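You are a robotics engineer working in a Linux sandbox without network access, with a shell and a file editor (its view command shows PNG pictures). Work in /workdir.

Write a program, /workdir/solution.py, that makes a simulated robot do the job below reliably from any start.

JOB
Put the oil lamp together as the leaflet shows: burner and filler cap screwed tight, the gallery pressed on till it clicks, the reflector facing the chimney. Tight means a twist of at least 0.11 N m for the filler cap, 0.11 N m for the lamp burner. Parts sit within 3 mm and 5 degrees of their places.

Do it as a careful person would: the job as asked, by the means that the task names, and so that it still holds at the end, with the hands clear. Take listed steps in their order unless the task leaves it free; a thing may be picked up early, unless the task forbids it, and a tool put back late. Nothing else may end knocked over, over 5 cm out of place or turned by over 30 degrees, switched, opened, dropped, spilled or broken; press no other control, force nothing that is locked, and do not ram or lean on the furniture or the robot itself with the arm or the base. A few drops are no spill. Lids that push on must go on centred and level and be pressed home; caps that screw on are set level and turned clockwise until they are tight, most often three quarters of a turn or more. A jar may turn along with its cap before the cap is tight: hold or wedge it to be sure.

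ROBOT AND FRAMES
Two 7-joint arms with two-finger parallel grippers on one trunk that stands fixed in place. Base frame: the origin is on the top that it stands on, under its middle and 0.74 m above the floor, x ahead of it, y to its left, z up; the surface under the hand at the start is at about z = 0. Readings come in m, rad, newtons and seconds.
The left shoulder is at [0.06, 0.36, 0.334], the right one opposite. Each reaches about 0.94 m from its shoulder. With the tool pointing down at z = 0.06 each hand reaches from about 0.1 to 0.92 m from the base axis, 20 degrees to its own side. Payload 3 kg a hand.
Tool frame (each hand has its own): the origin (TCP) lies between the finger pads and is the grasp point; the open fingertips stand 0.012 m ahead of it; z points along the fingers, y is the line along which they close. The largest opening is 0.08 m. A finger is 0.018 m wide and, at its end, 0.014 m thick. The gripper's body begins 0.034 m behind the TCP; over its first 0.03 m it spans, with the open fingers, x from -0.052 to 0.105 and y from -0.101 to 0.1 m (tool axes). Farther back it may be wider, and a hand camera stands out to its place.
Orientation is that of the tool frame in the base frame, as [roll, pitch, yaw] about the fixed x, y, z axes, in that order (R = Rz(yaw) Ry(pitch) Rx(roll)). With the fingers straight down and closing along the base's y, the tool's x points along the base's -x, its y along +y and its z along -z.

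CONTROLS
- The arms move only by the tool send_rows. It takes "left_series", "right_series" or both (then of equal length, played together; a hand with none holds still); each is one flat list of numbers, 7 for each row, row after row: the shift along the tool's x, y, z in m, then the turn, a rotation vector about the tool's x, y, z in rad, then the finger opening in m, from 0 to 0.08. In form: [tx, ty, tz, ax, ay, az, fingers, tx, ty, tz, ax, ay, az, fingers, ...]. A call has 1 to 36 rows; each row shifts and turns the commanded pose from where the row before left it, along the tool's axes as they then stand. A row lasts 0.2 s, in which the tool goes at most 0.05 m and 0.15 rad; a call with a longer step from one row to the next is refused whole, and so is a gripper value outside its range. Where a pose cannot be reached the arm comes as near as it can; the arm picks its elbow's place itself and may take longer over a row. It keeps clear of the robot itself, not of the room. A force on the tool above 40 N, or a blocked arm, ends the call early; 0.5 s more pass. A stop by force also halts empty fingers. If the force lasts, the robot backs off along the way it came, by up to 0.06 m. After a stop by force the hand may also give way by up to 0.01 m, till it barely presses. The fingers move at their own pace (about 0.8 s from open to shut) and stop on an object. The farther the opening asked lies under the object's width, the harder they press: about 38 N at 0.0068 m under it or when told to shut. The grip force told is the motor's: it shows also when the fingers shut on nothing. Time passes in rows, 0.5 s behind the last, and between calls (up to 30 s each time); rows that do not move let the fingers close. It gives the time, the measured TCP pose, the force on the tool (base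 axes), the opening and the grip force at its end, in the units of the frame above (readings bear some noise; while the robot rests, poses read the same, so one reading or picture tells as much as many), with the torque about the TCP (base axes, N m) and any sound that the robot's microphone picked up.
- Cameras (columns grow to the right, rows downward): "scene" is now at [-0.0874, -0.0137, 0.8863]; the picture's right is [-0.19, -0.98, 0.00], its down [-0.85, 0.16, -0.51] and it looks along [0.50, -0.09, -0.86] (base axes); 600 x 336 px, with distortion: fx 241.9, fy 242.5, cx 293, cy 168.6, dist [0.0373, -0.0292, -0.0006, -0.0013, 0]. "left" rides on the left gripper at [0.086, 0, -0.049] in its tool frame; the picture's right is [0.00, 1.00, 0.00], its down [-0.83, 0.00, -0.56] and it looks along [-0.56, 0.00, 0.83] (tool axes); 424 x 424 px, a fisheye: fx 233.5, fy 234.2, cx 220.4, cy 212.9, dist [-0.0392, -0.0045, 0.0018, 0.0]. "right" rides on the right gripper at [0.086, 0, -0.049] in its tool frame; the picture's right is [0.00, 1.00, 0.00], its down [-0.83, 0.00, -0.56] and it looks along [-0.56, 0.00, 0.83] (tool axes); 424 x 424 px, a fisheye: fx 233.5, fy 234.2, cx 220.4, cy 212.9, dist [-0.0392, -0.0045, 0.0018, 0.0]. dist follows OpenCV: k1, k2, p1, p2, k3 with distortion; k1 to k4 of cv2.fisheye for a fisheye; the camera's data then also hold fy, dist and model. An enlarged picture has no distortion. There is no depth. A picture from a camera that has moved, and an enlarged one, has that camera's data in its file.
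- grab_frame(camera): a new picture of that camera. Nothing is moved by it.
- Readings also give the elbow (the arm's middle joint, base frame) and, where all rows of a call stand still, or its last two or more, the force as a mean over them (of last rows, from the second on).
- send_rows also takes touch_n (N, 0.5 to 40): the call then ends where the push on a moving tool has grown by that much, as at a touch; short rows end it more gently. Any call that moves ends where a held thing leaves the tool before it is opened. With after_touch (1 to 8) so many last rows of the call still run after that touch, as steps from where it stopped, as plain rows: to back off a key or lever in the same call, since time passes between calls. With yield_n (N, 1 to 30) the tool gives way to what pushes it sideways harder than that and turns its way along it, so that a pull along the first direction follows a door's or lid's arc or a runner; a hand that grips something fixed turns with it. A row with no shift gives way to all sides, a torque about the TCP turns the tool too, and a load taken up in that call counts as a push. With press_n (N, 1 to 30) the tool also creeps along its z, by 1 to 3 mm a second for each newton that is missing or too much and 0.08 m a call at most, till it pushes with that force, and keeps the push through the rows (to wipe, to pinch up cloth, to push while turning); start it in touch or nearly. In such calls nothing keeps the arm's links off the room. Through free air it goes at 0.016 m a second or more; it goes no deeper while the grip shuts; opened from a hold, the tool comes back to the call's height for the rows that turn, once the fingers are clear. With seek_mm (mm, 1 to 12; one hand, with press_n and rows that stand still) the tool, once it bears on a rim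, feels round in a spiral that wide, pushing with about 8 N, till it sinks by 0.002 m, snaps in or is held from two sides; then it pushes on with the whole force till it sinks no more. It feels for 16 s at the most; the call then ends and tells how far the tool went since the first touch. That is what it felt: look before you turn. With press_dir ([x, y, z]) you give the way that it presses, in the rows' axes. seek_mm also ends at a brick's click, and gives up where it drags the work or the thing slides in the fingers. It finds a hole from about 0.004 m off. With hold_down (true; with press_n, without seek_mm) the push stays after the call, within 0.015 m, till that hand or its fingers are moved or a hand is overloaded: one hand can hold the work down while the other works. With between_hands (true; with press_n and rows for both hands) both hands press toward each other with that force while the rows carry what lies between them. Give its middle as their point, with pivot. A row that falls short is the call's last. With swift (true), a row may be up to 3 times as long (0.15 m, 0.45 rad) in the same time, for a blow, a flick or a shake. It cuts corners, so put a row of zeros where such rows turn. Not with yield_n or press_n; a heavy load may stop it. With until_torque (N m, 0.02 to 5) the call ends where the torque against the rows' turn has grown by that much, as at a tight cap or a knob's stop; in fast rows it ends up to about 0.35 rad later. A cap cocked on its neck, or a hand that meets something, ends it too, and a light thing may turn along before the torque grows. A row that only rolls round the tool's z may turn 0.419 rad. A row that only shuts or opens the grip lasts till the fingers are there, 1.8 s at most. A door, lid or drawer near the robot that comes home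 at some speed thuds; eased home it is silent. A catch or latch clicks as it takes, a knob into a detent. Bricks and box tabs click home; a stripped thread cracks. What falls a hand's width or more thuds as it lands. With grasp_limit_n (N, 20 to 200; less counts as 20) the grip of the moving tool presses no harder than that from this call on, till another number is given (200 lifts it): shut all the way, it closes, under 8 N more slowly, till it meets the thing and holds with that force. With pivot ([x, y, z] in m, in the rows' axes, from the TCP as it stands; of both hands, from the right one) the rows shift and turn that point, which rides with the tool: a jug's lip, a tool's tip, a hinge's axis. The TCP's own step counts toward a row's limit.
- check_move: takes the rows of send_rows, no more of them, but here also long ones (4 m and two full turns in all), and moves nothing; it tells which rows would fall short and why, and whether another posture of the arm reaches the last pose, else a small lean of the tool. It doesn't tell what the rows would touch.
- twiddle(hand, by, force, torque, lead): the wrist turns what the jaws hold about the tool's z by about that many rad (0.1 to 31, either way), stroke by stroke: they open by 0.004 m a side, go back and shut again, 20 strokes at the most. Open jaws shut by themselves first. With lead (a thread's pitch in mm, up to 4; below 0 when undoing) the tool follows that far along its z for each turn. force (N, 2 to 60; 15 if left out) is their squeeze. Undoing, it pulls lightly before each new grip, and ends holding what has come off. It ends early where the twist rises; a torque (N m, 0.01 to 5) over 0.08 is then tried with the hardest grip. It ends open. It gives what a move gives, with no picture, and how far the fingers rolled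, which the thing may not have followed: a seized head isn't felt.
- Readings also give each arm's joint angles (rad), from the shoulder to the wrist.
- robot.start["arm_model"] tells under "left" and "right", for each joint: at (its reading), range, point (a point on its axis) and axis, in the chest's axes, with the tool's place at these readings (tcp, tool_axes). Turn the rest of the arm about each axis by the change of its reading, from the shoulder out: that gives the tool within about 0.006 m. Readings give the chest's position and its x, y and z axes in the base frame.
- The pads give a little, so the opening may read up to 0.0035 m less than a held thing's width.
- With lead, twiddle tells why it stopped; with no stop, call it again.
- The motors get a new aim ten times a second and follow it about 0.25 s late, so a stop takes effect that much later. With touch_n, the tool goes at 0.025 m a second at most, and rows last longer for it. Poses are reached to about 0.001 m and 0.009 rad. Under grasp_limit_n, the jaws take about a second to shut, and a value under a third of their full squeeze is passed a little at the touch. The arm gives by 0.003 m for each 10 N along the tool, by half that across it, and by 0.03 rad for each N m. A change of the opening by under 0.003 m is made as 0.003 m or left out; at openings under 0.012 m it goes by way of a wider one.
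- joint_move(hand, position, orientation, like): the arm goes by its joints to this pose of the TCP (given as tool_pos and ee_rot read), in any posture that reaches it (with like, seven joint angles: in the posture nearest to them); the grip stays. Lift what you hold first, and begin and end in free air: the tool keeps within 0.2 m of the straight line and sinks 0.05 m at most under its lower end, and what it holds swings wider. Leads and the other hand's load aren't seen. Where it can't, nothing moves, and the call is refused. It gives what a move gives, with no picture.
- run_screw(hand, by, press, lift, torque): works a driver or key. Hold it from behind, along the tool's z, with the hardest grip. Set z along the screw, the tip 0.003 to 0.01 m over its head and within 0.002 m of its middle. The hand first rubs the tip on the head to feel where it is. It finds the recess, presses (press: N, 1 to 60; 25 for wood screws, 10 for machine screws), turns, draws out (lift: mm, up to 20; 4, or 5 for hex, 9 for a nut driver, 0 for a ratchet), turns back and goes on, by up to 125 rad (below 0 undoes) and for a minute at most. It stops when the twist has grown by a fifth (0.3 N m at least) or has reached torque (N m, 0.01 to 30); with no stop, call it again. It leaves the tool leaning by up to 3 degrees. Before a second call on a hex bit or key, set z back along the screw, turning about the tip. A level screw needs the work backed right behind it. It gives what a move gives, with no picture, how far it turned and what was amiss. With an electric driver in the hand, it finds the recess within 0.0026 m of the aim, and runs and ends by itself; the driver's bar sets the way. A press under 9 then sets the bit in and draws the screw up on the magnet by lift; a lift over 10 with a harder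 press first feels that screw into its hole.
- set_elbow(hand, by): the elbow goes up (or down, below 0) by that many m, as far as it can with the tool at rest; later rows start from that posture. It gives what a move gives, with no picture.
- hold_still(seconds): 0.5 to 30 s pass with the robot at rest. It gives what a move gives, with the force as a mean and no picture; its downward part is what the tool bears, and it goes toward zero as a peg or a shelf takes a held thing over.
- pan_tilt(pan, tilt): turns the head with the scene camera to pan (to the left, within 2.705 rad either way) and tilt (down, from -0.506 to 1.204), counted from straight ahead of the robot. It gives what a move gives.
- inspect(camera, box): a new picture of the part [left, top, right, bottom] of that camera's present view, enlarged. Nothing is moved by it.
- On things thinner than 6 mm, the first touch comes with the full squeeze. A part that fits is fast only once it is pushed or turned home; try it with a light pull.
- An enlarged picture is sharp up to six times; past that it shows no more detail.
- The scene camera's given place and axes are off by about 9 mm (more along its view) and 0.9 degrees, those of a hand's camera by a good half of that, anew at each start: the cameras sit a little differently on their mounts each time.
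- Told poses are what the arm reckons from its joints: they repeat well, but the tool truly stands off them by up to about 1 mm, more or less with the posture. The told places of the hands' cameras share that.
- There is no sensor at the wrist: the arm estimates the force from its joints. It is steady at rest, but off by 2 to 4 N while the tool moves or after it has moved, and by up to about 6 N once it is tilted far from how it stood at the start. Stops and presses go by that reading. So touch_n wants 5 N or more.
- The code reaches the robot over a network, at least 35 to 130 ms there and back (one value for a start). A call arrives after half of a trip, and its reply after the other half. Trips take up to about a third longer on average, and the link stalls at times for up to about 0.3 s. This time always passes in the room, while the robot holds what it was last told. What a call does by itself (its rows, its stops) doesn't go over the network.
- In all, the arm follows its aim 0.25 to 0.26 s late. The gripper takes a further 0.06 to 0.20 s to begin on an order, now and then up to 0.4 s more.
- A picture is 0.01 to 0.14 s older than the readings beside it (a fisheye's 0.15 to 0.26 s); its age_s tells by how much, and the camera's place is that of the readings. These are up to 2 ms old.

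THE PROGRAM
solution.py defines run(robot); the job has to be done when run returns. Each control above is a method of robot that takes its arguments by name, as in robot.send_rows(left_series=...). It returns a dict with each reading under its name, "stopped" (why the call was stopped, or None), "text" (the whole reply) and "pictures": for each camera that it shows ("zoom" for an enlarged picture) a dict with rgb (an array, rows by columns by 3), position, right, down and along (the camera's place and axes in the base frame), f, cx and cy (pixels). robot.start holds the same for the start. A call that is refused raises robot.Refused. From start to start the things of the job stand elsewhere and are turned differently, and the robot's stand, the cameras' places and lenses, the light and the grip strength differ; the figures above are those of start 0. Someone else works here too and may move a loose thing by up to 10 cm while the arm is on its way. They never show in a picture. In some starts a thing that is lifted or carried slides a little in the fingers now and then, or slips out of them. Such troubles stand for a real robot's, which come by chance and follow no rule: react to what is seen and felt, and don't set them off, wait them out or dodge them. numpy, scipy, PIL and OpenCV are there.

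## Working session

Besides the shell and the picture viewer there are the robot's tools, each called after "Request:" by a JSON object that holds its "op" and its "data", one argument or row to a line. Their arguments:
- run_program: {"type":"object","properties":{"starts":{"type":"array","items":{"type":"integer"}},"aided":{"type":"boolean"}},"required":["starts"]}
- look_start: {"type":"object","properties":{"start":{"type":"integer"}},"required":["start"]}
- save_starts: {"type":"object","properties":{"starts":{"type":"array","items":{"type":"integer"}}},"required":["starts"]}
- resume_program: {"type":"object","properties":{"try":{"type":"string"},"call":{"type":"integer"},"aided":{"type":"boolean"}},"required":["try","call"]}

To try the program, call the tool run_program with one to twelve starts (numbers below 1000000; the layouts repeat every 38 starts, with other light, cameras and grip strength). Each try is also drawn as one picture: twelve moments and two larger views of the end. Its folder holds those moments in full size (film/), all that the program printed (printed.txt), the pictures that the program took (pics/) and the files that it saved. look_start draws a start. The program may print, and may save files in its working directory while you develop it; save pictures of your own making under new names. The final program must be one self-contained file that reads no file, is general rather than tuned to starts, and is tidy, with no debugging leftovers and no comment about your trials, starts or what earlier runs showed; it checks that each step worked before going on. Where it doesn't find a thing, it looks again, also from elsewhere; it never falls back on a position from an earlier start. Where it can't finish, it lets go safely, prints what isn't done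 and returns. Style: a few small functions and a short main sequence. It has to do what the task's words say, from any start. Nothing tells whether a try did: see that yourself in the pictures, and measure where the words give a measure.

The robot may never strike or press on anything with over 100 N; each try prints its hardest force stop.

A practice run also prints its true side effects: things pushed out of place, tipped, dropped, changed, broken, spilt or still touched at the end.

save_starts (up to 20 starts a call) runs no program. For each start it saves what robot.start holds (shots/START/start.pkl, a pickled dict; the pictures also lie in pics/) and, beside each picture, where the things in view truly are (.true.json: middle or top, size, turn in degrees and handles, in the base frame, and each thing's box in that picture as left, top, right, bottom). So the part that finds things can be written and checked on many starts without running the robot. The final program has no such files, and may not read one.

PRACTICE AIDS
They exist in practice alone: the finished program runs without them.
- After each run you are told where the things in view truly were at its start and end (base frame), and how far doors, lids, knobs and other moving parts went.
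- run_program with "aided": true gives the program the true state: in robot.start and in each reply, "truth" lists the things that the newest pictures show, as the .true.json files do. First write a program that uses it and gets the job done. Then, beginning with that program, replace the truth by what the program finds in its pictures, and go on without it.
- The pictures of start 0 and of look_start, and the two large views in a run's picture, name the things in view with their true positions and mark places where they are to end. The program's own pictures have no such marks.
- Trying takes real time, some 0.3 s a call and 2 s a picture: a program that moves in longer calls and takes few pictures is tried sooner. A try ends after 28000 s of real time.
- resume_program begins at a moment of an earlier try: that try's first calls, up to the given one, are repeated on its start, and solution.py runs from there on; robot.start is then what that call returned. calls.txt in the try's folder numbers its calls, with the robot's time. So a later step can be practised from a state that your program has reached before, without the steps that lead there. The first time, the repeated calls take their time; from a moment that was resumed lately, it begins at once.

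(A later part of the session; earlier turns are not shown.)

```bash
cd /workdir; cat src/d_arm.py src/e_parts.py src/f_robot.py
```

```text
# ---------------------------------------------------------------- the arms' geometry

SHOULDER = np.array([60.0, -360.0, 334.0])
LIMITS = np.array([(-2.86, 2.86), (-1.72, 1.72), (-2.86, 2.86), (0.11, 3.03), (-2.86, 2.86), (-0.57, 3.12),
                   (-3.64, 2.07)])
EASY = np.array([0.4, 0.2, 0, 2.0, 0, 0.9, -0.6])
DOWN = spin("y", np.pi)
CAMERA = pose((86, 0, -48.7)) @ spin("y", -0.5974) @ spin("z", np.pi / 2)


def mirrored(frame, side):
    """The left arm (side 1) is the right one (side -1) in a mirror."""
    mirror = np.diag([1, -side, 1, 1])
    return mirror @ frame @ mirror


def link_frames(joints, side):
    """Frames of the upper arm, the forearm, the wrist and the tool."""
    q = np.moveaxis(joints, -1, 0)
    upper = pose(SHOULDER) @ spin("z", q[0]) @ spin("y", q[1]) @ spin("z", q[2])
    fore = upper @ pose((82.5, 0, 316)) @ spin("y", q[3])
    wrist = fore @ pose((-82.5, 0, 384)) @ spin("z", q[4]) @ spin("y", q[5])
    tool = wrist @ pose((-88, 0, 207)) @ spin("z", q[6])
    return mirrored(np.stack([upper, fore, wrist, tool]), side)


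def postures(tool, side):
    """Joint angles that put the tool at this pose, for a range of angles of the last joint."""
    tool = mirrored(tool, side)
    x, y, _ = moved(inv(tool), SHOULDER)[0]
    q7 = (np.linspace(0, 2 * np.pi, 200, endpoint=False) - np.arctan2(y, x) + 4) % (2 * np.pi) - 4
    q7, branch = (a.ravel() for a in np.meshgrid(q7, (-1, 1)))
    wrist = tool @ spin("z", -q7) @ pose((88, 0, -207))
    reach = wrist[:, :3, 3] - SHOULDER
    upper, fore = np.hypot(82.5, 316), np.hypot(82.5, 384)
    with np.errstate(invalid="ignore"):
        bend = np.arccos(((reach ** 2).sum(1) - upper ** 2 - fore ** 2) / (2 * upper * fore))
        q4 = bend + np.arctan2(82.5, 316) + np.arctan2(82.5, 384)
        a, b = 82.5 * np.cos(q4) - 316 * np.sin(q4) - 82.5, 82.5 * np.sin(q4) + 316 * np.cos(q4) + 384
        x, y, z = np.einsum("nji,nj->in", wrist[:, :3, :3], reach)
        q5 = np.arctan2(-y / a, branch * np.sqrt(1 - (y / a) ** 2))
    q6 = (np.arctan2(a * np.cos(q5), b) - np.arctan2(x, z) + 1) % (2 * np.pi) - 1
    q4, q5, q6, q7, wrist = (v[np.isfinite(q6)] for v in (q4, q5, q6, q7, wrist))
    ball = wrist @ spin("y", -q6) @ spin("z", -q5) @ spin("y", -q4)
    found = np.vstack([np.c_[np.arctan2(s * ball[:, 1, 2], s * ball[:, 0, 2]), s * np.arccos(ball[:, 2, 2].clip(-1, 1)),
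                             np.arctan2(s * ball[:, 2, 1], -s * ball[:, 2, 0]), q4, q5, q6, q7] for s in (-1, 1)])
    return found[((found > LIMITS[:, 0]) & (found < LIMITS[:, 1])).all(1)]


def strain(joints):
    """How awkward a posture is: twisted, or near the joints' limits."""
    room = np.minimum(joints - LIMITS[:, 0], LIMITS[:, 1] - joints)
    return (joints - EASY) ** 2 @ (0.05, 0.02, 0.3, 0.02, 0.3, 0.02, 0.03) + (3 * np.exp(-room / 0.1)).sum(-1)


def nearest_posture(tool, side, like=None):
    """The easiest posture for this pose, near `like` if that is given; None if out of reach."""
    found = postures(tool, side)
    if len(found):
        return found[np.argmin(strain(found) + (0 if like is None else 3 * ((found - like) ** 2).sum(1)))]


# ---------------------------------------------------------------- keeping clear

UPPER, FORE, WRIST, TOOL = range(4)
ARM_BOXES = [
    (UPPER, (0, 0, 230), (82, 0, 316), 70), (FORE, (0, -35, 0), (0, 35, 0), 70), (FORE, (-82, 0, 60), (-82, 0, 384), 62),
    (WRIST, (0, -65, 0), (0, 65, 0), 58), (WRIST, (-88, 0, -35), (-88, 0, 60), 52),
    (TOOL, (-32, -101, -105), (32, 101, -34), 0), (TOOL, (-54, -20, -100), (112, 20, -39), 0)]
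FIXTURES = [
    ((-65, 0, 0), (23, 0, 0), 46), ((-65, 0, 55), (23, 0, 55), 46), ((-10, 0, 90), (-90, 0, 900), 32),
    *[((60, y, 0), (60, y, 334), 72) for y in (-360, 360)], *[((-60, y, 0), (50, y, 0), 100) for y in (-360, 360)]]


def finger_boxes(narrow, wide):
    """Rounded boxes (link, low corner, high corner, radius) that hold the fingers between two openings."""
    return [(TOOL, (-x, min(ys), z[0]), (x, max(ys), z[1]), 0)
            for x, thick, z in ((9, 15, (-8, 12)), (11, 27, (-34, -8))) for sign in (-1, 1)
            for ys in [(sign * narrow / 2, sign * (wide / 2 + thick))]]


def balls(points, radius=0):
    return np.c_[points, np.full(len(points), radius)]


def rod(a, b, radius):
    return balls(np.linspace(a, b, int(norm(np.subtract(a, b)) / 25) + 2), radius)


def arm_balls(joints, side):
    frames = link_frames(joints, side)
    hand = [(TOOL, (0, -70, -60), (0, 70, -60), 55), (TOOL, (-20, 0, -70), (85, 0, -70), 45),
            (TOOL, (0, -40, -15), (0, 40, -15), 32), (UPPER, (0, 0, 0), (0, 0, 230), 65)]
    shoulder = mirrored(pose(SHOULDER) @ spin("z", joints[0]), side)
    return np.vstack([rod(*moved(frames[link], np.array([a, b])), r) for link, a, b, r in ARM_BOXES[:5] + hand]
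                     + [rod(*moved(shoulder, np.array([(0, 0, z), (0, y, 0)])), 58) for y in (-75, 75) for z in (-130, 130)]
                     + [rod(shoulder[:3, 3] * (1, 1, 0), shoulder[:3, 3], 65)])


def gap(frames, boxes, obstacles):
    """Least distance of the boxes from the obstacles (x, y, z, radius), the table and the walls, per posture."""
    gaps = np.full(frames.shape[1], 50.0)
    for link, low, high, radius in boxes:
        frame = frames[link] if np.isscalar(link) else frames[TOOL] @ link
        middle, half = np.add(high, low) / 2, np.subtract(high, low) / 2
        centres, axes = moved(frame, middle[None])[:, 0], frame[:, :3, :3]
        (x, y, z), (dx, dy, dz) = centres.T, (abs(axes) @ half + radius).T
        gaps = np.min([gaps, z - dz, 745 - x - dx, 775 - abs(y) - dy], axis=0)
        posture, near = np.nonzero(cdist(centres, obstacles[:, :3]) < obstacles[:, 3] + norm(half) + radius + 50)
        local = np.einsum("ni,nij->nj", obstacles[near, :3] - centres[posture], axes[posture])
        np.minimum.at(gaps, posture, norm(np.maximum(abs(local) - half, 0), axis=1) - obstacles[near, 3] - radius)
    return gaps


# ---------------------------------------------------------------- the parts

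@dataclass(eq=False)
class Part:
    """`seat` is its place on the font, which it nears from `entry` above; it stands up to `rest` higher until it
    is fastened. The fingers, opened by `room` more, take it where it is `width` wide and stay above its height
    `floor`. With the part `lookout` over the mouth, the hand's camera sees both."""
    name: str
    shape: Shape
    seat: np.ndarray
    entry: float
    width: float
    floor: float
    fastening: str = ""
    rest: float = 0
    lookout: float = 35
    room: float = 22

    def grips(self):
        """Poses of the tool in the part's frame, each with what speaks against it; the plainest first.

        The tool may lean about the line between the pads, and take a thin part with its very tips."""
        if self.shape is REFLECTOR:
            leans = [(-0.9, 0), (-1.05, 0), (-0.75, 0.2), (-1.2, 0.8), (0.9, 1.2), (0.75, 1.2), (1.05, 2), (1.2, 3)]
            return [(penalty, DISC @ spin("z", flip) @ spin("y", lean) @ pose((0, 0, 41)) @ DOWN)
                    for lean, penalty in leans for flip in (0, np.pi)]
        found = [(1.2 * (lean > 0) + 4.2 * lean + (9 - depth) / 4,
                  raised(spin("y", sign * lean), self.floor + depth * np.cos(lean) + 9 * np.sin(lean))
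                  @ pose((0, 0, 12 - depth)) @ DOWN)
                 for lean in (0, 0.3, 0.6, 0.8, 0.95, 1.1, 1.25, 1.4, 1.57, 1.8, 2.1)
                 for sign in ((-1, 1) if lean else (1,)) for depth in ((9, 5) if lean > 0.7 else (9,))]
        return sorted(found, key=lambda grip: grip[0])

    def spare_grips(self):
        """Grips that will do to get it out of a tight spot, each with the part as the fingers then feel it."""
        length = self.shape.surface[:, 2].max()
        yield from ((replace(self, room=10), grip) for _, grip in self.grips())
        for side, back in product((-1, 1), (3, 9) if length < 60 else ()):
            end_to_end = pose((0, 0, length / 2)) @ spin("x", side * np.pi / 2) @ pose((0, 0, -back))
            yield replace(self, room=10, width=length), end_to_end

    def turns(self):
        """The turns about its axis that leave it looking the same."""
        return spin("z", np.zeros(1) if self.shape is REFLECTOR else np.arange(48) * np.pi / 24)


ROUND = (SIEVE, CAP, WICK, BURNER, SPREADER, GALLERY, CHIMNEY)
HOLDERS = {REFLECTOR: (BLOCK, pose((0, 0, 4))), WICK: (RACK, pose((-70, 0, 4)))}
PARTS = [
    Part("filler sieve", SIEVE, raised(NECK, 64.6), 13, 22, 14),
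    Part("filler cap", CAP, raised(NECK, 65.6), 21, 32, 12, "screw", 6),
    Part("wick", WICK, pose((0, 0, 30)), 82, 19, 64),
    Part("burner", BURNER, pose((0, 0, 62.6)), 50, 32, 30, "screw", 6.5),
    Part("flame spreader", SPREADER, pose((0, 0, 98)), 14, 18, 15.5),
    Part("gallery", GALLERY, pose((0, 0, 88.6)), 38, 58, 2.5, "click", 4),
    Part("chimney", CHIMNEY, pose((0, 0, 93.6)), 33, 42, 126),
    Part("reflector", REFLECTOR, raised(SLOT, 18), 34, 4.4, 0, rest=6, lookout=12)]


# ---------------------------------------------------------------- driving an arm

class Arm:
    """One arm with its gripper and camera.

    `grip` is the pose of the `held` part in the tool's frame, and `origin` the place that it was taken from.
    Where a part slips out is noted in `lost`."""

    def __init__(self, robot, name, side, lost):
        self.robot, self.name, self.side, self.lost = robot, name, side, lost
        self.lens = robot.start["pictures"][name]
        self.correction = np.eye(4)
        self.held = self.grip = self.origin = None
        self.opening, self.heard, self.failures = 80, "", []
        self.bias, self.looks = np.zeros(3), 0
        self.read(robot.start)

    def read(self, reply):
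        position, angles, self.joints, width = (
            np.array(reply[f"{self.name}_{key}"]) for key in ("tool_pos", "ee_rot", "joint angles", "width"))
        self.force, self.torque = np.array(reply[self.name + '_wrist_force']), np.array(reply[self.name + '_ft_torque'])  # DBG
        self.told = 1000 * position
        self.tool = pose(self.told + self.bias, Rotation.from_euler("xyz", angles).as_rotvec())
        self.width, self.stopped, self.settled = 1000 * width, reply.get("stopped"), False
        self.heard += str(reply.get("heard") or "")
        note(self, reply)  # DBG
        if self.held is not None and self.width < self.held.width / 2:
            place = self.tool @ self.grip
            self.lost[self.held.shape], self.held = raised(place, -place[2, 3]), None
            raise Trouble("it has slipped from the fingers")

    def boxes(self):
        """The arm, its fingers and what they hold, as rounded boxes."""
        load = [] if self.held is None else [(self.grip, *corners, 0) for corners in self.held.shape.bounds]
        return ARM_BOXES + finger_boxes(self.width, self.width) + load

    def doubt(self, joints):
        """What speaks against postures because the arm failed to reach ones like them."""
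        return sum(4 * np.exp(-((joints - failed) ** 2).sum(-1)) for failed in self.failures)

    def series(self, poses):
        """Rows that lead to each pose in turn from where the tool stands."""
        steps = [inv(a) @ b for a, b in zip([self.tool, *poses], poses)]
        rows = [(*step[:3, 3] / 1000, *rotation_vector(step), self.opening / 1000) for step in steps]
        return {f"{self.name}_series": np.ravel(rows).tolist()}

    def reaches(self, goal):
        return "no clear posture" not in self.robot.check_move(**self.series([goal]))["text"]

    def follow(self, poses, **options):
        """Go through the poses. True if the tool came to the last one without being stopped."""
        self.read(self.robot.send_rows(**self.series(poses), **options))
        arrived = not self.stopped and "press_n" not in options and close(self.tool, poses[-1], 3, 0.03)
        if arrived:
            self.tool = poses[-1]
        return arrived

    def glide(self, goal, step=25, **options):
        """Go straight to a nearby pose."""
        shift, turn = goal[:3, 3] - self.tool[:3, 3], rotation_vector(inv(self.tool) @ goal)
        shares = np.linspace(0, 1, min(int(max(norm(shift) / step, norm(turn) / 0.12)), 35) + 2)[1:, None]
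        return self.follow(pose(shares * shift) @ self.tool @ pose(turn=shares * turn), **options)

    def rise_to(self, level, step=12):
        self.glide(raised(self.tool, max(1, level - self.tool[2, 3])), step)

    def swing(self, goal, halvings=4):
        """Go to a posture by the joints, in shorter stages where the robot declines a long one."""
        path = link_frames(np.linspace(self.joints, goal, 9), self.side)[TOOL]
        tips, tool, done = path[:, :3, 3], path[-1], False
        bulge = norm(tips - np.linspace(tips[0], tips[-1], 9), axis=1).max()
        if bulge < 130 and tips[:, 2].min() > tips[[0, -1], 2].min() - 30:
            with suppress(self.robot.Refused):
                self.read(self.robot.joint_move(
                    hand=self.name, position=(tool[:3, 3] / 1000).tolist(), like=goal.tolist(),
                    orientation=Rotation.from_matrix(tool[:3, :3]).as_euler("xyz").tolist()))
                done = True
            if not done: print('  REFUSED', self.name, goal, tool[:3, 3])  # DBG
        if not done and halvings and abs(goal - self.joints).max() > 0.3:
            self.swing((self.joints + goal) / 2, halvings - 1)
            self.swing(goal, halvings - 1)
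        elif not done:
            self.glide(tool)
        if self.stopped or not close(self.tool, tool, 8, 0.15):
            self.failures.append(goal)
            raise Trouble(self.stopped or "the arm does not get there")

    def roll(self, angle, **options):
        """Turn about the tool's own axis."""
        self.follow(self.tool @ spin("z", np.linspace(0, angle, int(abs(angle) / 0.4) + 2)[1:]), **options)

    def press_down(self, force, rows, **options):
        self.follow([self.tool] * rows, press_n=force, press_dir=(-self.tool[2, :3]).tolist(), **options)

    def set_fingers(self, opening, **options):
        self.opening = min(opening, 80)
        self.follow([self.tool], **options)

    def let_go(self):
        self.held, width = None, self.held.width
        self.set_fingers(width + 8)

    def look(self, points, margin, screens=()):
        """An enlarged view of these points and a margin around them."""
        if not self.settled:
            self.read(self.robot.hold_still(seconds=0.5))
        local = moved(inv(self.tool @ CAMERA @ self.correction), np.atleast_2d(points))
        aside = norm(local[:, :2], axis=1) + 1e-9
        angle = np.arctan2(aside, local[:, 2])
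        scale = self.lens["f"] * angle * (1 + self.lens["dist"][0] * angle ** 2 + self.lens["dist"][1] * angle ** 4)
        pixels = local[:, :2] * (scale / aside)[:, None] + (self.lens["cx"], self.lens["cy"])
        limit = len(self.lens["rgb"])
        half = np.clip(np.ptp(pixels, axis=0).max() / 2 + margin * self.lens["f"] / norm(local, axis=1).mean(), 32, limit / 2)
        middle = np.clip((pixels.min(0) + pixels.max(0)) / 2, half, limit - half)
        box_ = np.r_[middle - half, middle + half].round().astype(int).tolist()
        picture = self.robot.inspect(camera=self.name, box=box_)["pictures"]["zoom"]
        self.tool, self.settled, self.looks = camera_pose(picture) @ inv(CAMERA), True, self.looks + 1
        self.bias += (self.tool[:3, 3] - self.told - self.bias) / self.looks
        fingers = Shape(*[box(*zip(low, high), "black") for _, low, high, _ in finger_boxes(self.width, self.width)])
        load = [] if self.held is None else [(self.held.shape, self.tool @ self.grip)]
        return view_of(picture, self.correction, [*screens, *load, (fingers, self.tool)])
```

```bash
cd /workdir; cat src/g_cell.py src/h_look.py
```

```text
# ---------------------------------------------------------------- the robot among the things

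READY = np.array([0.39, 0, 0, 1.7, 0, 1.4, 0.39])
PARKED = np.array([-1.2, -0.25, 0, 0.95, 0, 2.6, -0.2])


def stations(arm, goal):
    """Postures that a route may pass: its two ends, the same lifted, and a scatter between them and READY."""
    ends, random = [arm.joints, goal], np.random.default_rng(len(arm.failures))
    lifted = [nearest_posture(raised(link_frames(end, arm.side)[TOOL], height), arm.side, end)
              for end in ends for height in (50, 110, 180, 260)]
    scatter = random.dirichlet([0.5] * 3, 150) @ [*ends, READY] + random.normal(size=(150, 7)) * random.random((150, 1)) / 2
    inside = ((scatter > LIMITS[:, 0] + 0.1) & (scatter < LIMITS[:, 1] - 0.1)).all(1)
    return np.array([*ends, *[joints for joints in lifted if joints is not None], *scatter[inside]])


def route(arm, goal, obstacles):
    """The stations on the shortest high and clear path. A link is checked only once it lies on the best path."""
    nodes, boxes = stations(arm, goal), arm.boxes()
    gaps = gap(link_frames(nodes, arm.side), boxes, obstacles)
    nodes = np.vstack([nodes[:2], nodes[2:][gaps[2:] > 8]])
    tips = link_frames(nodes, arm.side)[TOOL, :, :3, 3]
    low, doubt = np.clip((260 - tips[:, 2]) / 150, 0, 1), arm.doubt(nodes) + strain(nodes) / 8
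    strides = (abs(nodes[:, None] - nodes) / (1, 1, 1, 1, 2, 2, 4)).max(2)
    costs = 0.5 + strides + (low[:, None] + low) * norm(tips[:, None, :2] - tips[:, :2], axis=2) / 100 + doubt[:, None] + doubt
    checked = np.zeros(costs.shape, bool)
    for _ in range(1000):
        totals, onward = dijkstra(costs * np.where(checked, 1, 1.3), indices=1, return_predecessors=True)
        if totals[0] > 1e6:
            break
        path = [0]
        while path[-1] != 1:
            path.append(onward[path[-1]])
        unchecked = [(a, b) for a, b in zip(path, path[1:]) if not checked[a, b]]
        if not unchecked:
            if _ > 60: print('    route', _, path, round(totals[0], 1), gaps[:2].round())  # DBG
            return nodes[path[1:]]
        a, b = unchecked[0]
        steps = np.linspace(nodes[a], nodes[b], int(strides[a, b] / 0.04) + 3)
        room = gap(link_frames(steps, arm.side), boxes, obstacles)
        needed = (gaps[:2] - 2 + 15 * abs(steps[:, None] - nodes[:2]).max(2)).min(1).clip(max=3)
        costs[a, b] = costs[b, a] = costs[a, b] + 1e6 * (room < needed).any() + np.exp((8 - room.clip(0)) / 8).sum()
        checked[a, b] = checked[b, a] = True
    raise Trouble("there is no clear route")


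class Cell:
    """Both arms, the poses of the things on the table by their shapes, and the parts that are on the lamp.

    `lost` holds the last known poses of things that have to be found again, `confirmed` the things that a hand's
    camera has just found from above, and `mirages` the head camera's sightings that a closer look did not bear out."""

    def __init__(self, robot):
        self.robot = robot
        self.places, self.lost, self.confirmed, self.fitted = {POST: np.eye(4)}, {}, set(), []
        self.arms = [Arm(robot, "left", 1, self.lost), Arm(robot, "right", -1, self.lost)]
        self.sightings, self.errors, self.mirages = {}, [], []

    def sighted(self, shape, place):
        """Note where the head's camera shows a thing, allowing for that camera's errors found so far."""
        self.sightings[shape] = place
        weights = [1 / (norm(spot - place[:2, 3]) ** 2 + 1) for spot, _ in self.errors]
        error = np.average([error for _, error in self.errors], 0, weights) if weights else (0, 0)
        self.places[shape] = pose((*error, 0)) @ place

    def measured(self, shape, place):
        """Note where a hand's camera shows a thing."""
        sighting = self.sightings.pop(shape, None)
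        if sighting is not None and shape in self.places and norm((place - self.places[shape])[:2, 3]) < (15 if self.errors else 40):
            self.errors.append((sighting[:2, 3], (place - sighting)[:2, 3]))
        self.places[shape] = place
        for thing in self.sightings.items():
            self.sighted(*thing)

    def lose(self, shape):
        """Note that a thing is not where it was, and that its holder may have gone with it."""
        if shape in self.sightings:
            self.mirages.append((shape, self.sightings[shape]))
        for thing in {shape, *HOLDERS.get(shape, ())[:1]} & set(self.places):
            self.lost[thing] = self.places.pop(thing)
            self.sightings.pop(thing, None)

    def missing(self):
        used = [part.shape for part in self.fitted + [arm.held for arm in self.arms] if part]
        return [shape for shape in THINGS if shape not in self.places and shape not in used]

    def seat(self, part):
        return self.places[FONT] @ part.seat

    def things(self, without=None):
        on_lamp = [(part.shape, self.seat(part)) for part in self.fitted if FONT in self.places]
        return [thing for thing in [*self.places.items(), *on_lamp] if thing[0] is not without]

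    def lamp(self, without=None):
        """The font and the parts on it, as one shape."""
        shape = FONT
        for part in self.fitted:
            shape = shape if part is without else shape.plus(part.shape, part.seat)
        return shape

    def obstacles(self, arm, without=None, other=PARKED):
        """What this arm has to keep clear of while the other arm is in the posture `other`."""
        margin = 5 if self.errors else 25
        lost = [(self.lamp() if shape is FONT else shape, self.lost[shape]) for shape in self.missing() if shape in self.lost]
        things = [balls(moved(place, shape.surface), margin * (shape in self.sightings))
                  for shape, place in self.things(without) + lost]
        return np.vstack([*things, *[rod(*fixture) for fixture in FIXTURES], arm_balls(other, -arm.side) + (0, 0, 0, 20)])

    def other(self, arm):
        return self.arms[arm is self.arms[0]]

    def travel(self, arm, goal):
        if abs(arm.joints - goal).max() > 0.02:
            try:
                for joints in route(arm, goal, self.obstacles(arm, other=self.other(arm).joints)):
                    arm.swing(joints)
            except Trouble:
                arm.failures.append(goal)
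                raise

    @staticmethod
    def parked(arm):
        return abs(arm.joints - PARKED).max() < 0.3

    def park(self, arm):
        if not self.parked(arm):
            self.travel(arm, PARKED)

    def go(self, arm, goal):
        self.park(self.other(arm))
        self.travel(arm, goal)


@dataclass(eq=False)
class Way:
    """A clear approach: straight to the pose `tool` from the posture `hover`, which lies off it by `lift`."""
    cost: float
    arm: Arm
    tool: np.ndarray
    lift: np.ndarray
    hover: np.ndarray

    def possible(self):
        """Whether the robot itself finds postures for both ends, and nothing like it has failed."""
        return self.arm.doubt(self.hover) < 2 and all(map(self.arm.reaches, (self.tool, pose(self.lift) @ self.tool)))


def approach(arm, tool, lift, fingers, obstacles):
    """The way to a tool pose, or None if it is out of reach or not clear."""
    low = nearest_posture(tool, arm.side)
    hover = None if low is None else nearest_posture(pose(lift) @ tool, arm.side, low)
    if hover is None or abs(hover - low).max() > 0.8:
        return None
    frames = link_frames(np.linspace(low, hover, 5), arm.side)
    tight = gap(frames, fingers, obstacles).min()
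    room = gap(frames, ARM_BOXES, obstacles).min() if tight > 0.5 else 0
    if room > 3:
        cost = max(strain(low), strain(hover)) + 3 * np.exp(-room / 8) + np.exp(-tight / 3) + arm.doubt(hover)
        return Way(cost, arm, tool, lift, hover)


def ways_down(arm, tools, height, fingers, obstacles):
    """The clear ways straight down to these tool poses, the easiest first."""
    return easiest_first(approach(arm, tool, height * UP, fingers, obstacles) for tool in tools)


def easiest_first(ways):
    return sorted(filter(None, ways), key=lambda way: way.cost)


def likeliest(ways):
    """The first way that the robot confirms, or else the easiest one; None if there are none."""
    return next(filter(Way.possible, ways[:12]), ways[0] if ways else None)


# ---------------------------------------------------------------- measuring with a hand's camera

SEEN = 0.42


def best_of(options):
    """Of (merit, ...) tuples, the one with the highest merit."""
    return max(options, key=lambda option: option[0], default=(0, None))


def corners_of(shape, place):
    return moved(place, shape.surface[::5])


def rests(shape):
    """Poses in which a thing may rest on the table, each with what speaks against it."""
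    count = 96 if shape is LEAFLET else 24
    headings = spin("z", np.arange(count) * 2 * np.pi / count)
    if shape not in ROUND:
        return [(place, 0) for place in headings]
    outline = np.vstack([solid.outline for solid in shape.solids])
    hull, found = ConvexHull(np.vstack([outline, outline * (-1, 1)])), [(np.eye(4), 0.3 * (shape in HOLDERS))]
    for (outward, up, offset), ends in zip(hull.equations, hull.points[hull.simplices]):
        tilt = np.arctan2(outward, -up)
        if 1 < tilt < 2.2 and norm(ends[0] - ends[1]) > 8:
            found += [(place, 0.08) for place in headings @ pose((0, 0, -offset)) @ spin("y", tilt)]
    return found


def fit_resting(view, shape, guess, reach):
    """How well the picture bears out a thing that rests within `reach` of the guess, and its pose."""
    upright, pivot = guess[2, 2] > 0.9, pose(moved(guess, shape.middle)[0] * (1, 1, 0))
    turn = 0 if upright and shape in ROUND else min(0.3, reach / shape.radius + 0.05)
    lean = 0.02 * (upright and shape is WICK)
    start = search(view, shape, guess, (reach, reach, 0, 0, 0, turn), pivot)
    place = refine([view], shape, start, (3, 3, 0.3, lean, lean, turn / 4), start @ inv(guess) @ pivot)
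    return agreement(view, shape, place), place


def fit_in_holder(view, shape, guess):
    """The same for a part that stands in its holder."""
    play = np.array((0, 1.5, 0, 0.025, 0, 0.04) if shape is REFLECTOR else (3, 3, 0, 0, 0, 0))
    view = view.around(view.project(corners_of(shape, guess)), 30)
    place = refine([view], shape, guess, play / 2 + (0.3, 0.3, 0.3, 0.005, 0.005, 0), start=search(view, shape, guess, play))
    return agreement(view, shape, place), place


def viewpoint(cell, arm, spot, offset, roll):
    """A clear posture with the tool pointing down at `offset` (in its own axes) from a spot, its last joint near `roll`."""
    obstacles = cell.obstacles(arm)
    for extra in (0, 60, 120):
        tools = pose(spot + (0, 0, extra)) @ spin("z", np.arange(18) * np.pi / 9) @ DOWN @ pose(offset)
        ways = ways_down(arm, tools, 0, arm.boxes()[len(ARM_BOXES):], obstacles)
        if ways and ways[0].cost < 1.5:
            break
    if not ways:
        raise Trouble("there is no clear place to look from")
    return min(ways, key=lambda way: way.cost + abs(way.hover[6] - roll)).hover


def calibrate_on_font(cell, arm):
    """Find how the hand's camera sits on its mount, by looking at the font from several sides."""
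    views, places = [], []
    locate(cell, FONT)
    for offset, roll in (((20, -60, -270), -2.6), ((-30, 60, -180), -1.3), ((-30, 60, -270), 0), ((20, -60, -180), 1.3)):
        cell.go(arm, viewpoint(cell, arm, cell.places[FONT][:3, 3], offset, roll))
        views.append(arm.look(corners_of(FONT, cell.places[FONT]), 35, cell.things(FONT)))
        start = search(views[-1], FONT, cell.places[FONT], (45, 45, 10, 0, 0, 0.15))
        places.append(refine(views[-1:], FONT, start, (3, 3, 3, 0.015, 0.015, 0.03)))
        log(views[-1], 'cal', FONT, places[-1])  # DBG
    correction, font = calibrate(views, FONT, places)
    print('cal', six(correction), six(font), [round(agreement(v, FONT, font), 2) for v in views])  # DBG
    if min(agreement(view, FONT, font) for view in views) < SEEN:
        cell.lose(FONT)
        raise Trouble("the font is not where it was seen")
    arm.correction = arm.correction @ correction
    cell.measured(FONT, font)


def measure_loose(cell, arm, shape):
    """Measure a part that is to be picked up. True if it rests about as it was thought to."""
    guess = cell.places[shape]
    view = arm.look(corners_of(shape, guess), 30, cell.things(shape))
    if shape is REFLECTOR:
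        _, cell.places[BLOCK] = fit_resting(view, BLOCK, guess @ inv(HOLDERS[shape][1]), 20)
        quality, place = fit_in_holder(view, shape, cell.places[BLOCK] @ HOLDERS[shape][1])
        print('  block', round(_, 2), true(BLOCK))  # DBG
    else:
        quality, place = fit_resting(view, shape, guess, 28)
    print('  loose', six(place), six(inv(guess) @ place)[:2], round(quality, 2), true(shape))  # DBG
    if quality < 0.55 and shape in ROUND and place[2, 3] < 40:
        spot = moved(place, shape.middle)[0]
        others = [(doubt, *fit_resting(view, shape, pose((spot - moved(rest, shape.middle)[0]) * (1, 1, 0)) @ rest, 10))
                  for rest, doubt in rests(shape)]
        quality, place = best_of([(quality, place)] + [(merit - doubt - 0.07, other) for doubt, merit, other in others])
        print('  other', place[:3, 2], round(quality, 2), round(max(m for d, m, o in others if d), 2))  # DBG
    log(view, 'loose', shape, place)  # DBG
    confirmed, cell.confirmed = shape in cell.confirmed, cell.confirmed - {shape}
    if quality < SEEN and confirmed:
        return True
    if quality < SEEN:
        cell.lose(shape)
        raise Trouble("it is not where it was seen")
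    cell.measured(shape, place)
    return norm(corners_of(shape, place) - corners_of(shape, guess), axis=1).max() < 15 and place[:3, 2] @ guess[:3, 2] > 0.98


def measure_mouth(cell, arm, part):
    """Measure the lamp, first as a whole and then close to the part's seat, and return the close view."""
    lamp, guess, pivot = cell.lamp(part), cell.places[FONT], raised(cell.seat(part), part.entry)
    aim = part.shape.surface if part in cell.fitted else np.array([(0, 0, 10), (0, 0, part.entry)])
    hidden = [thing for thing in cell.things(FONT) if thing[0] in cell.places or thing[0] is part.shape]
    wide = arm.look(moved(cell.seat(part), aim), 130, hidden)
    places = [refine([wide], lamp, guess, (shift / 2, shift / 2, 0.3, 0, 0, turn), pivot,
                     search(wide, lamp, guess, (shift, shift, 0, 0, 0, 2 * turn), pivot))
              for shift, turn in ((5, 0.015), (30, 0.05))]
    quality, font = best_of((agreement(wide, lamp, place) - 0.05 * far, place) for far, place in enumerate(places))
    print('  wide', *[(six(inv(pivot) @ p @ inv(guess) @ pivot)[[0, 1, 5]].round(1).tolist(), round(agreement(wide, lamp, p), 2)) for p in places], len(wide.edges(lamp, font)[0]))  # DBG
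    log(wide, 'wide', lamp, font)  # DBG
    if quality < SEEN:
        cell.lose(FONT)
        raise Trouble("the lamp is not where it was seen")
    cell.places[FONT] = font
    if not close(font, guess, 12, 0.15):
        raise Trouble("the lamp has moved")
    near = arm.look(moved(cell.seat(part), aim), 25 if part in cell.fitted else 40, hidden)
    cell.places[FONT] = refine([wide, near], lamp, font, (1.5, 1.5, 0.3, 0, 0, 0.01), pivot)
    print('  near', six(inv(pivot) @ cell.places[FONT] @ inv(font) @ pivot)[[0, 1, 2, 5]], six(inv(pivot) @ refine([near], lamp, cell.places[FONT], (1.5, 1.5, 0.3, 0, 0, 0.01), pivot) @ inv(cell.places[FONT]) @ pivot)[[0, 1, 2, 5]], round(agreement(near, lamp, cell.places[FONT]), 2), len(near.edges(lamp, font)[0]))  # DBG
    log(near, 'close', lamp, cell.places[FONT])  # DBG
    near.screens += cell.things()
    return near


def measure_held(cell, arm, *more_views):
    """Measure how the part sits in the fingers, where it may have slid or tipped."""
    shape = arm.held.shape
    view = arm.look(corners_of(shape, arm.tool @ arm.grip), 10, cell.things())
    guess = arm.tool @ arm.grip
    places = [refine([view, *more_views], shape, guess, (x / 2, 0.3, z / 2, 0.004, tilt / 2, 0.004), arm.tool,
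                     search(view, shape, guess, (x, 0, z * (z > 1), 0, tilt * (tilt > 0.01), 0), arm.tool))
              for x, z, tilt in ((1.5, 0.8, 0.008), (3, 12, 0.008), (3, 12, 0.25))]
    merits = [agreement(view, shape, place) - 0.06 * freedom for freedom, place in enumerate(places)]
    place = places[np.argmax(merits)]
    print('  held', np.argmax(merits), *[(six(inv(arm.tool) @ p @ inv(guess) @ arm.tool)[[0, 1, 2, 4]].round(1).tolist(), round(agreement(view, shape, p), 2)) for p in places])  # DBG
    log(view, 'held', shape, place)  # DBG
    arm.grip = inv(arm.tool) @ place


def measure_fitted(cell, arm, part):
    """How high a part on the lamp stands above its seat; infinity if it does not show there."""
    view = measure_mouth(cell, arm, part)
    seat, play = cell.seat(part), 0.06 * (part.shape is REFLECTOR)
    start = search(view, part.shape, raised(seat, 5), (1.5, 1.5, 10, play, play, 0))
    lean = max(0.2 / part.shape.radius, play)
    place = refine([view], part.shape, seat, (0.3, 0.3, 5, lean, lean, play / 2), start=start)
    print('  fitted', six(inv(seat) @ place), round(agreement(view, part.shape, place), 2), true(part.shape))  # DBG
    log(view, 'fitted', part.shape, place)  # DBG
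    return (place - seat)[2, 3] if agreement(view, part.shape, place) > SEEN else np.inf


def height_on_lamp(cell, arm, part, limit):
    """The part's height above its seat. If it seems to be over the limit, look from other sides as well."""
    corners, heights = corners_of(part.shape, cell.seat(part)), []
    top = np.r_[corners.mean(0)[:2], corners[:, 2].max()]
    for roll in (None, -2.2, 0.8):
        if roll is not None:
            arm.rise_to(top[2] + 40)
            cell.go(arm, viewpoint(cell, arm, top, (0, 0, -50), roll))
        if roll is not None or norm(corners - arm.tool[:3, 3], axis=1).min() < 60:
            heights.append(measure_fitted(cell, arm, part))
            if heights[-1] < limit:
                return heights[-1]
    cell.fitted.remove(part)
    if np.isinf(min(heights)):
        raise Trouble("it is not on the lamp")
    cell.places[part.shape] = raised(cell.seat(part), min(heights))
    raise Trouble(f"it stands {min(heights):.0f} mm too high")
```

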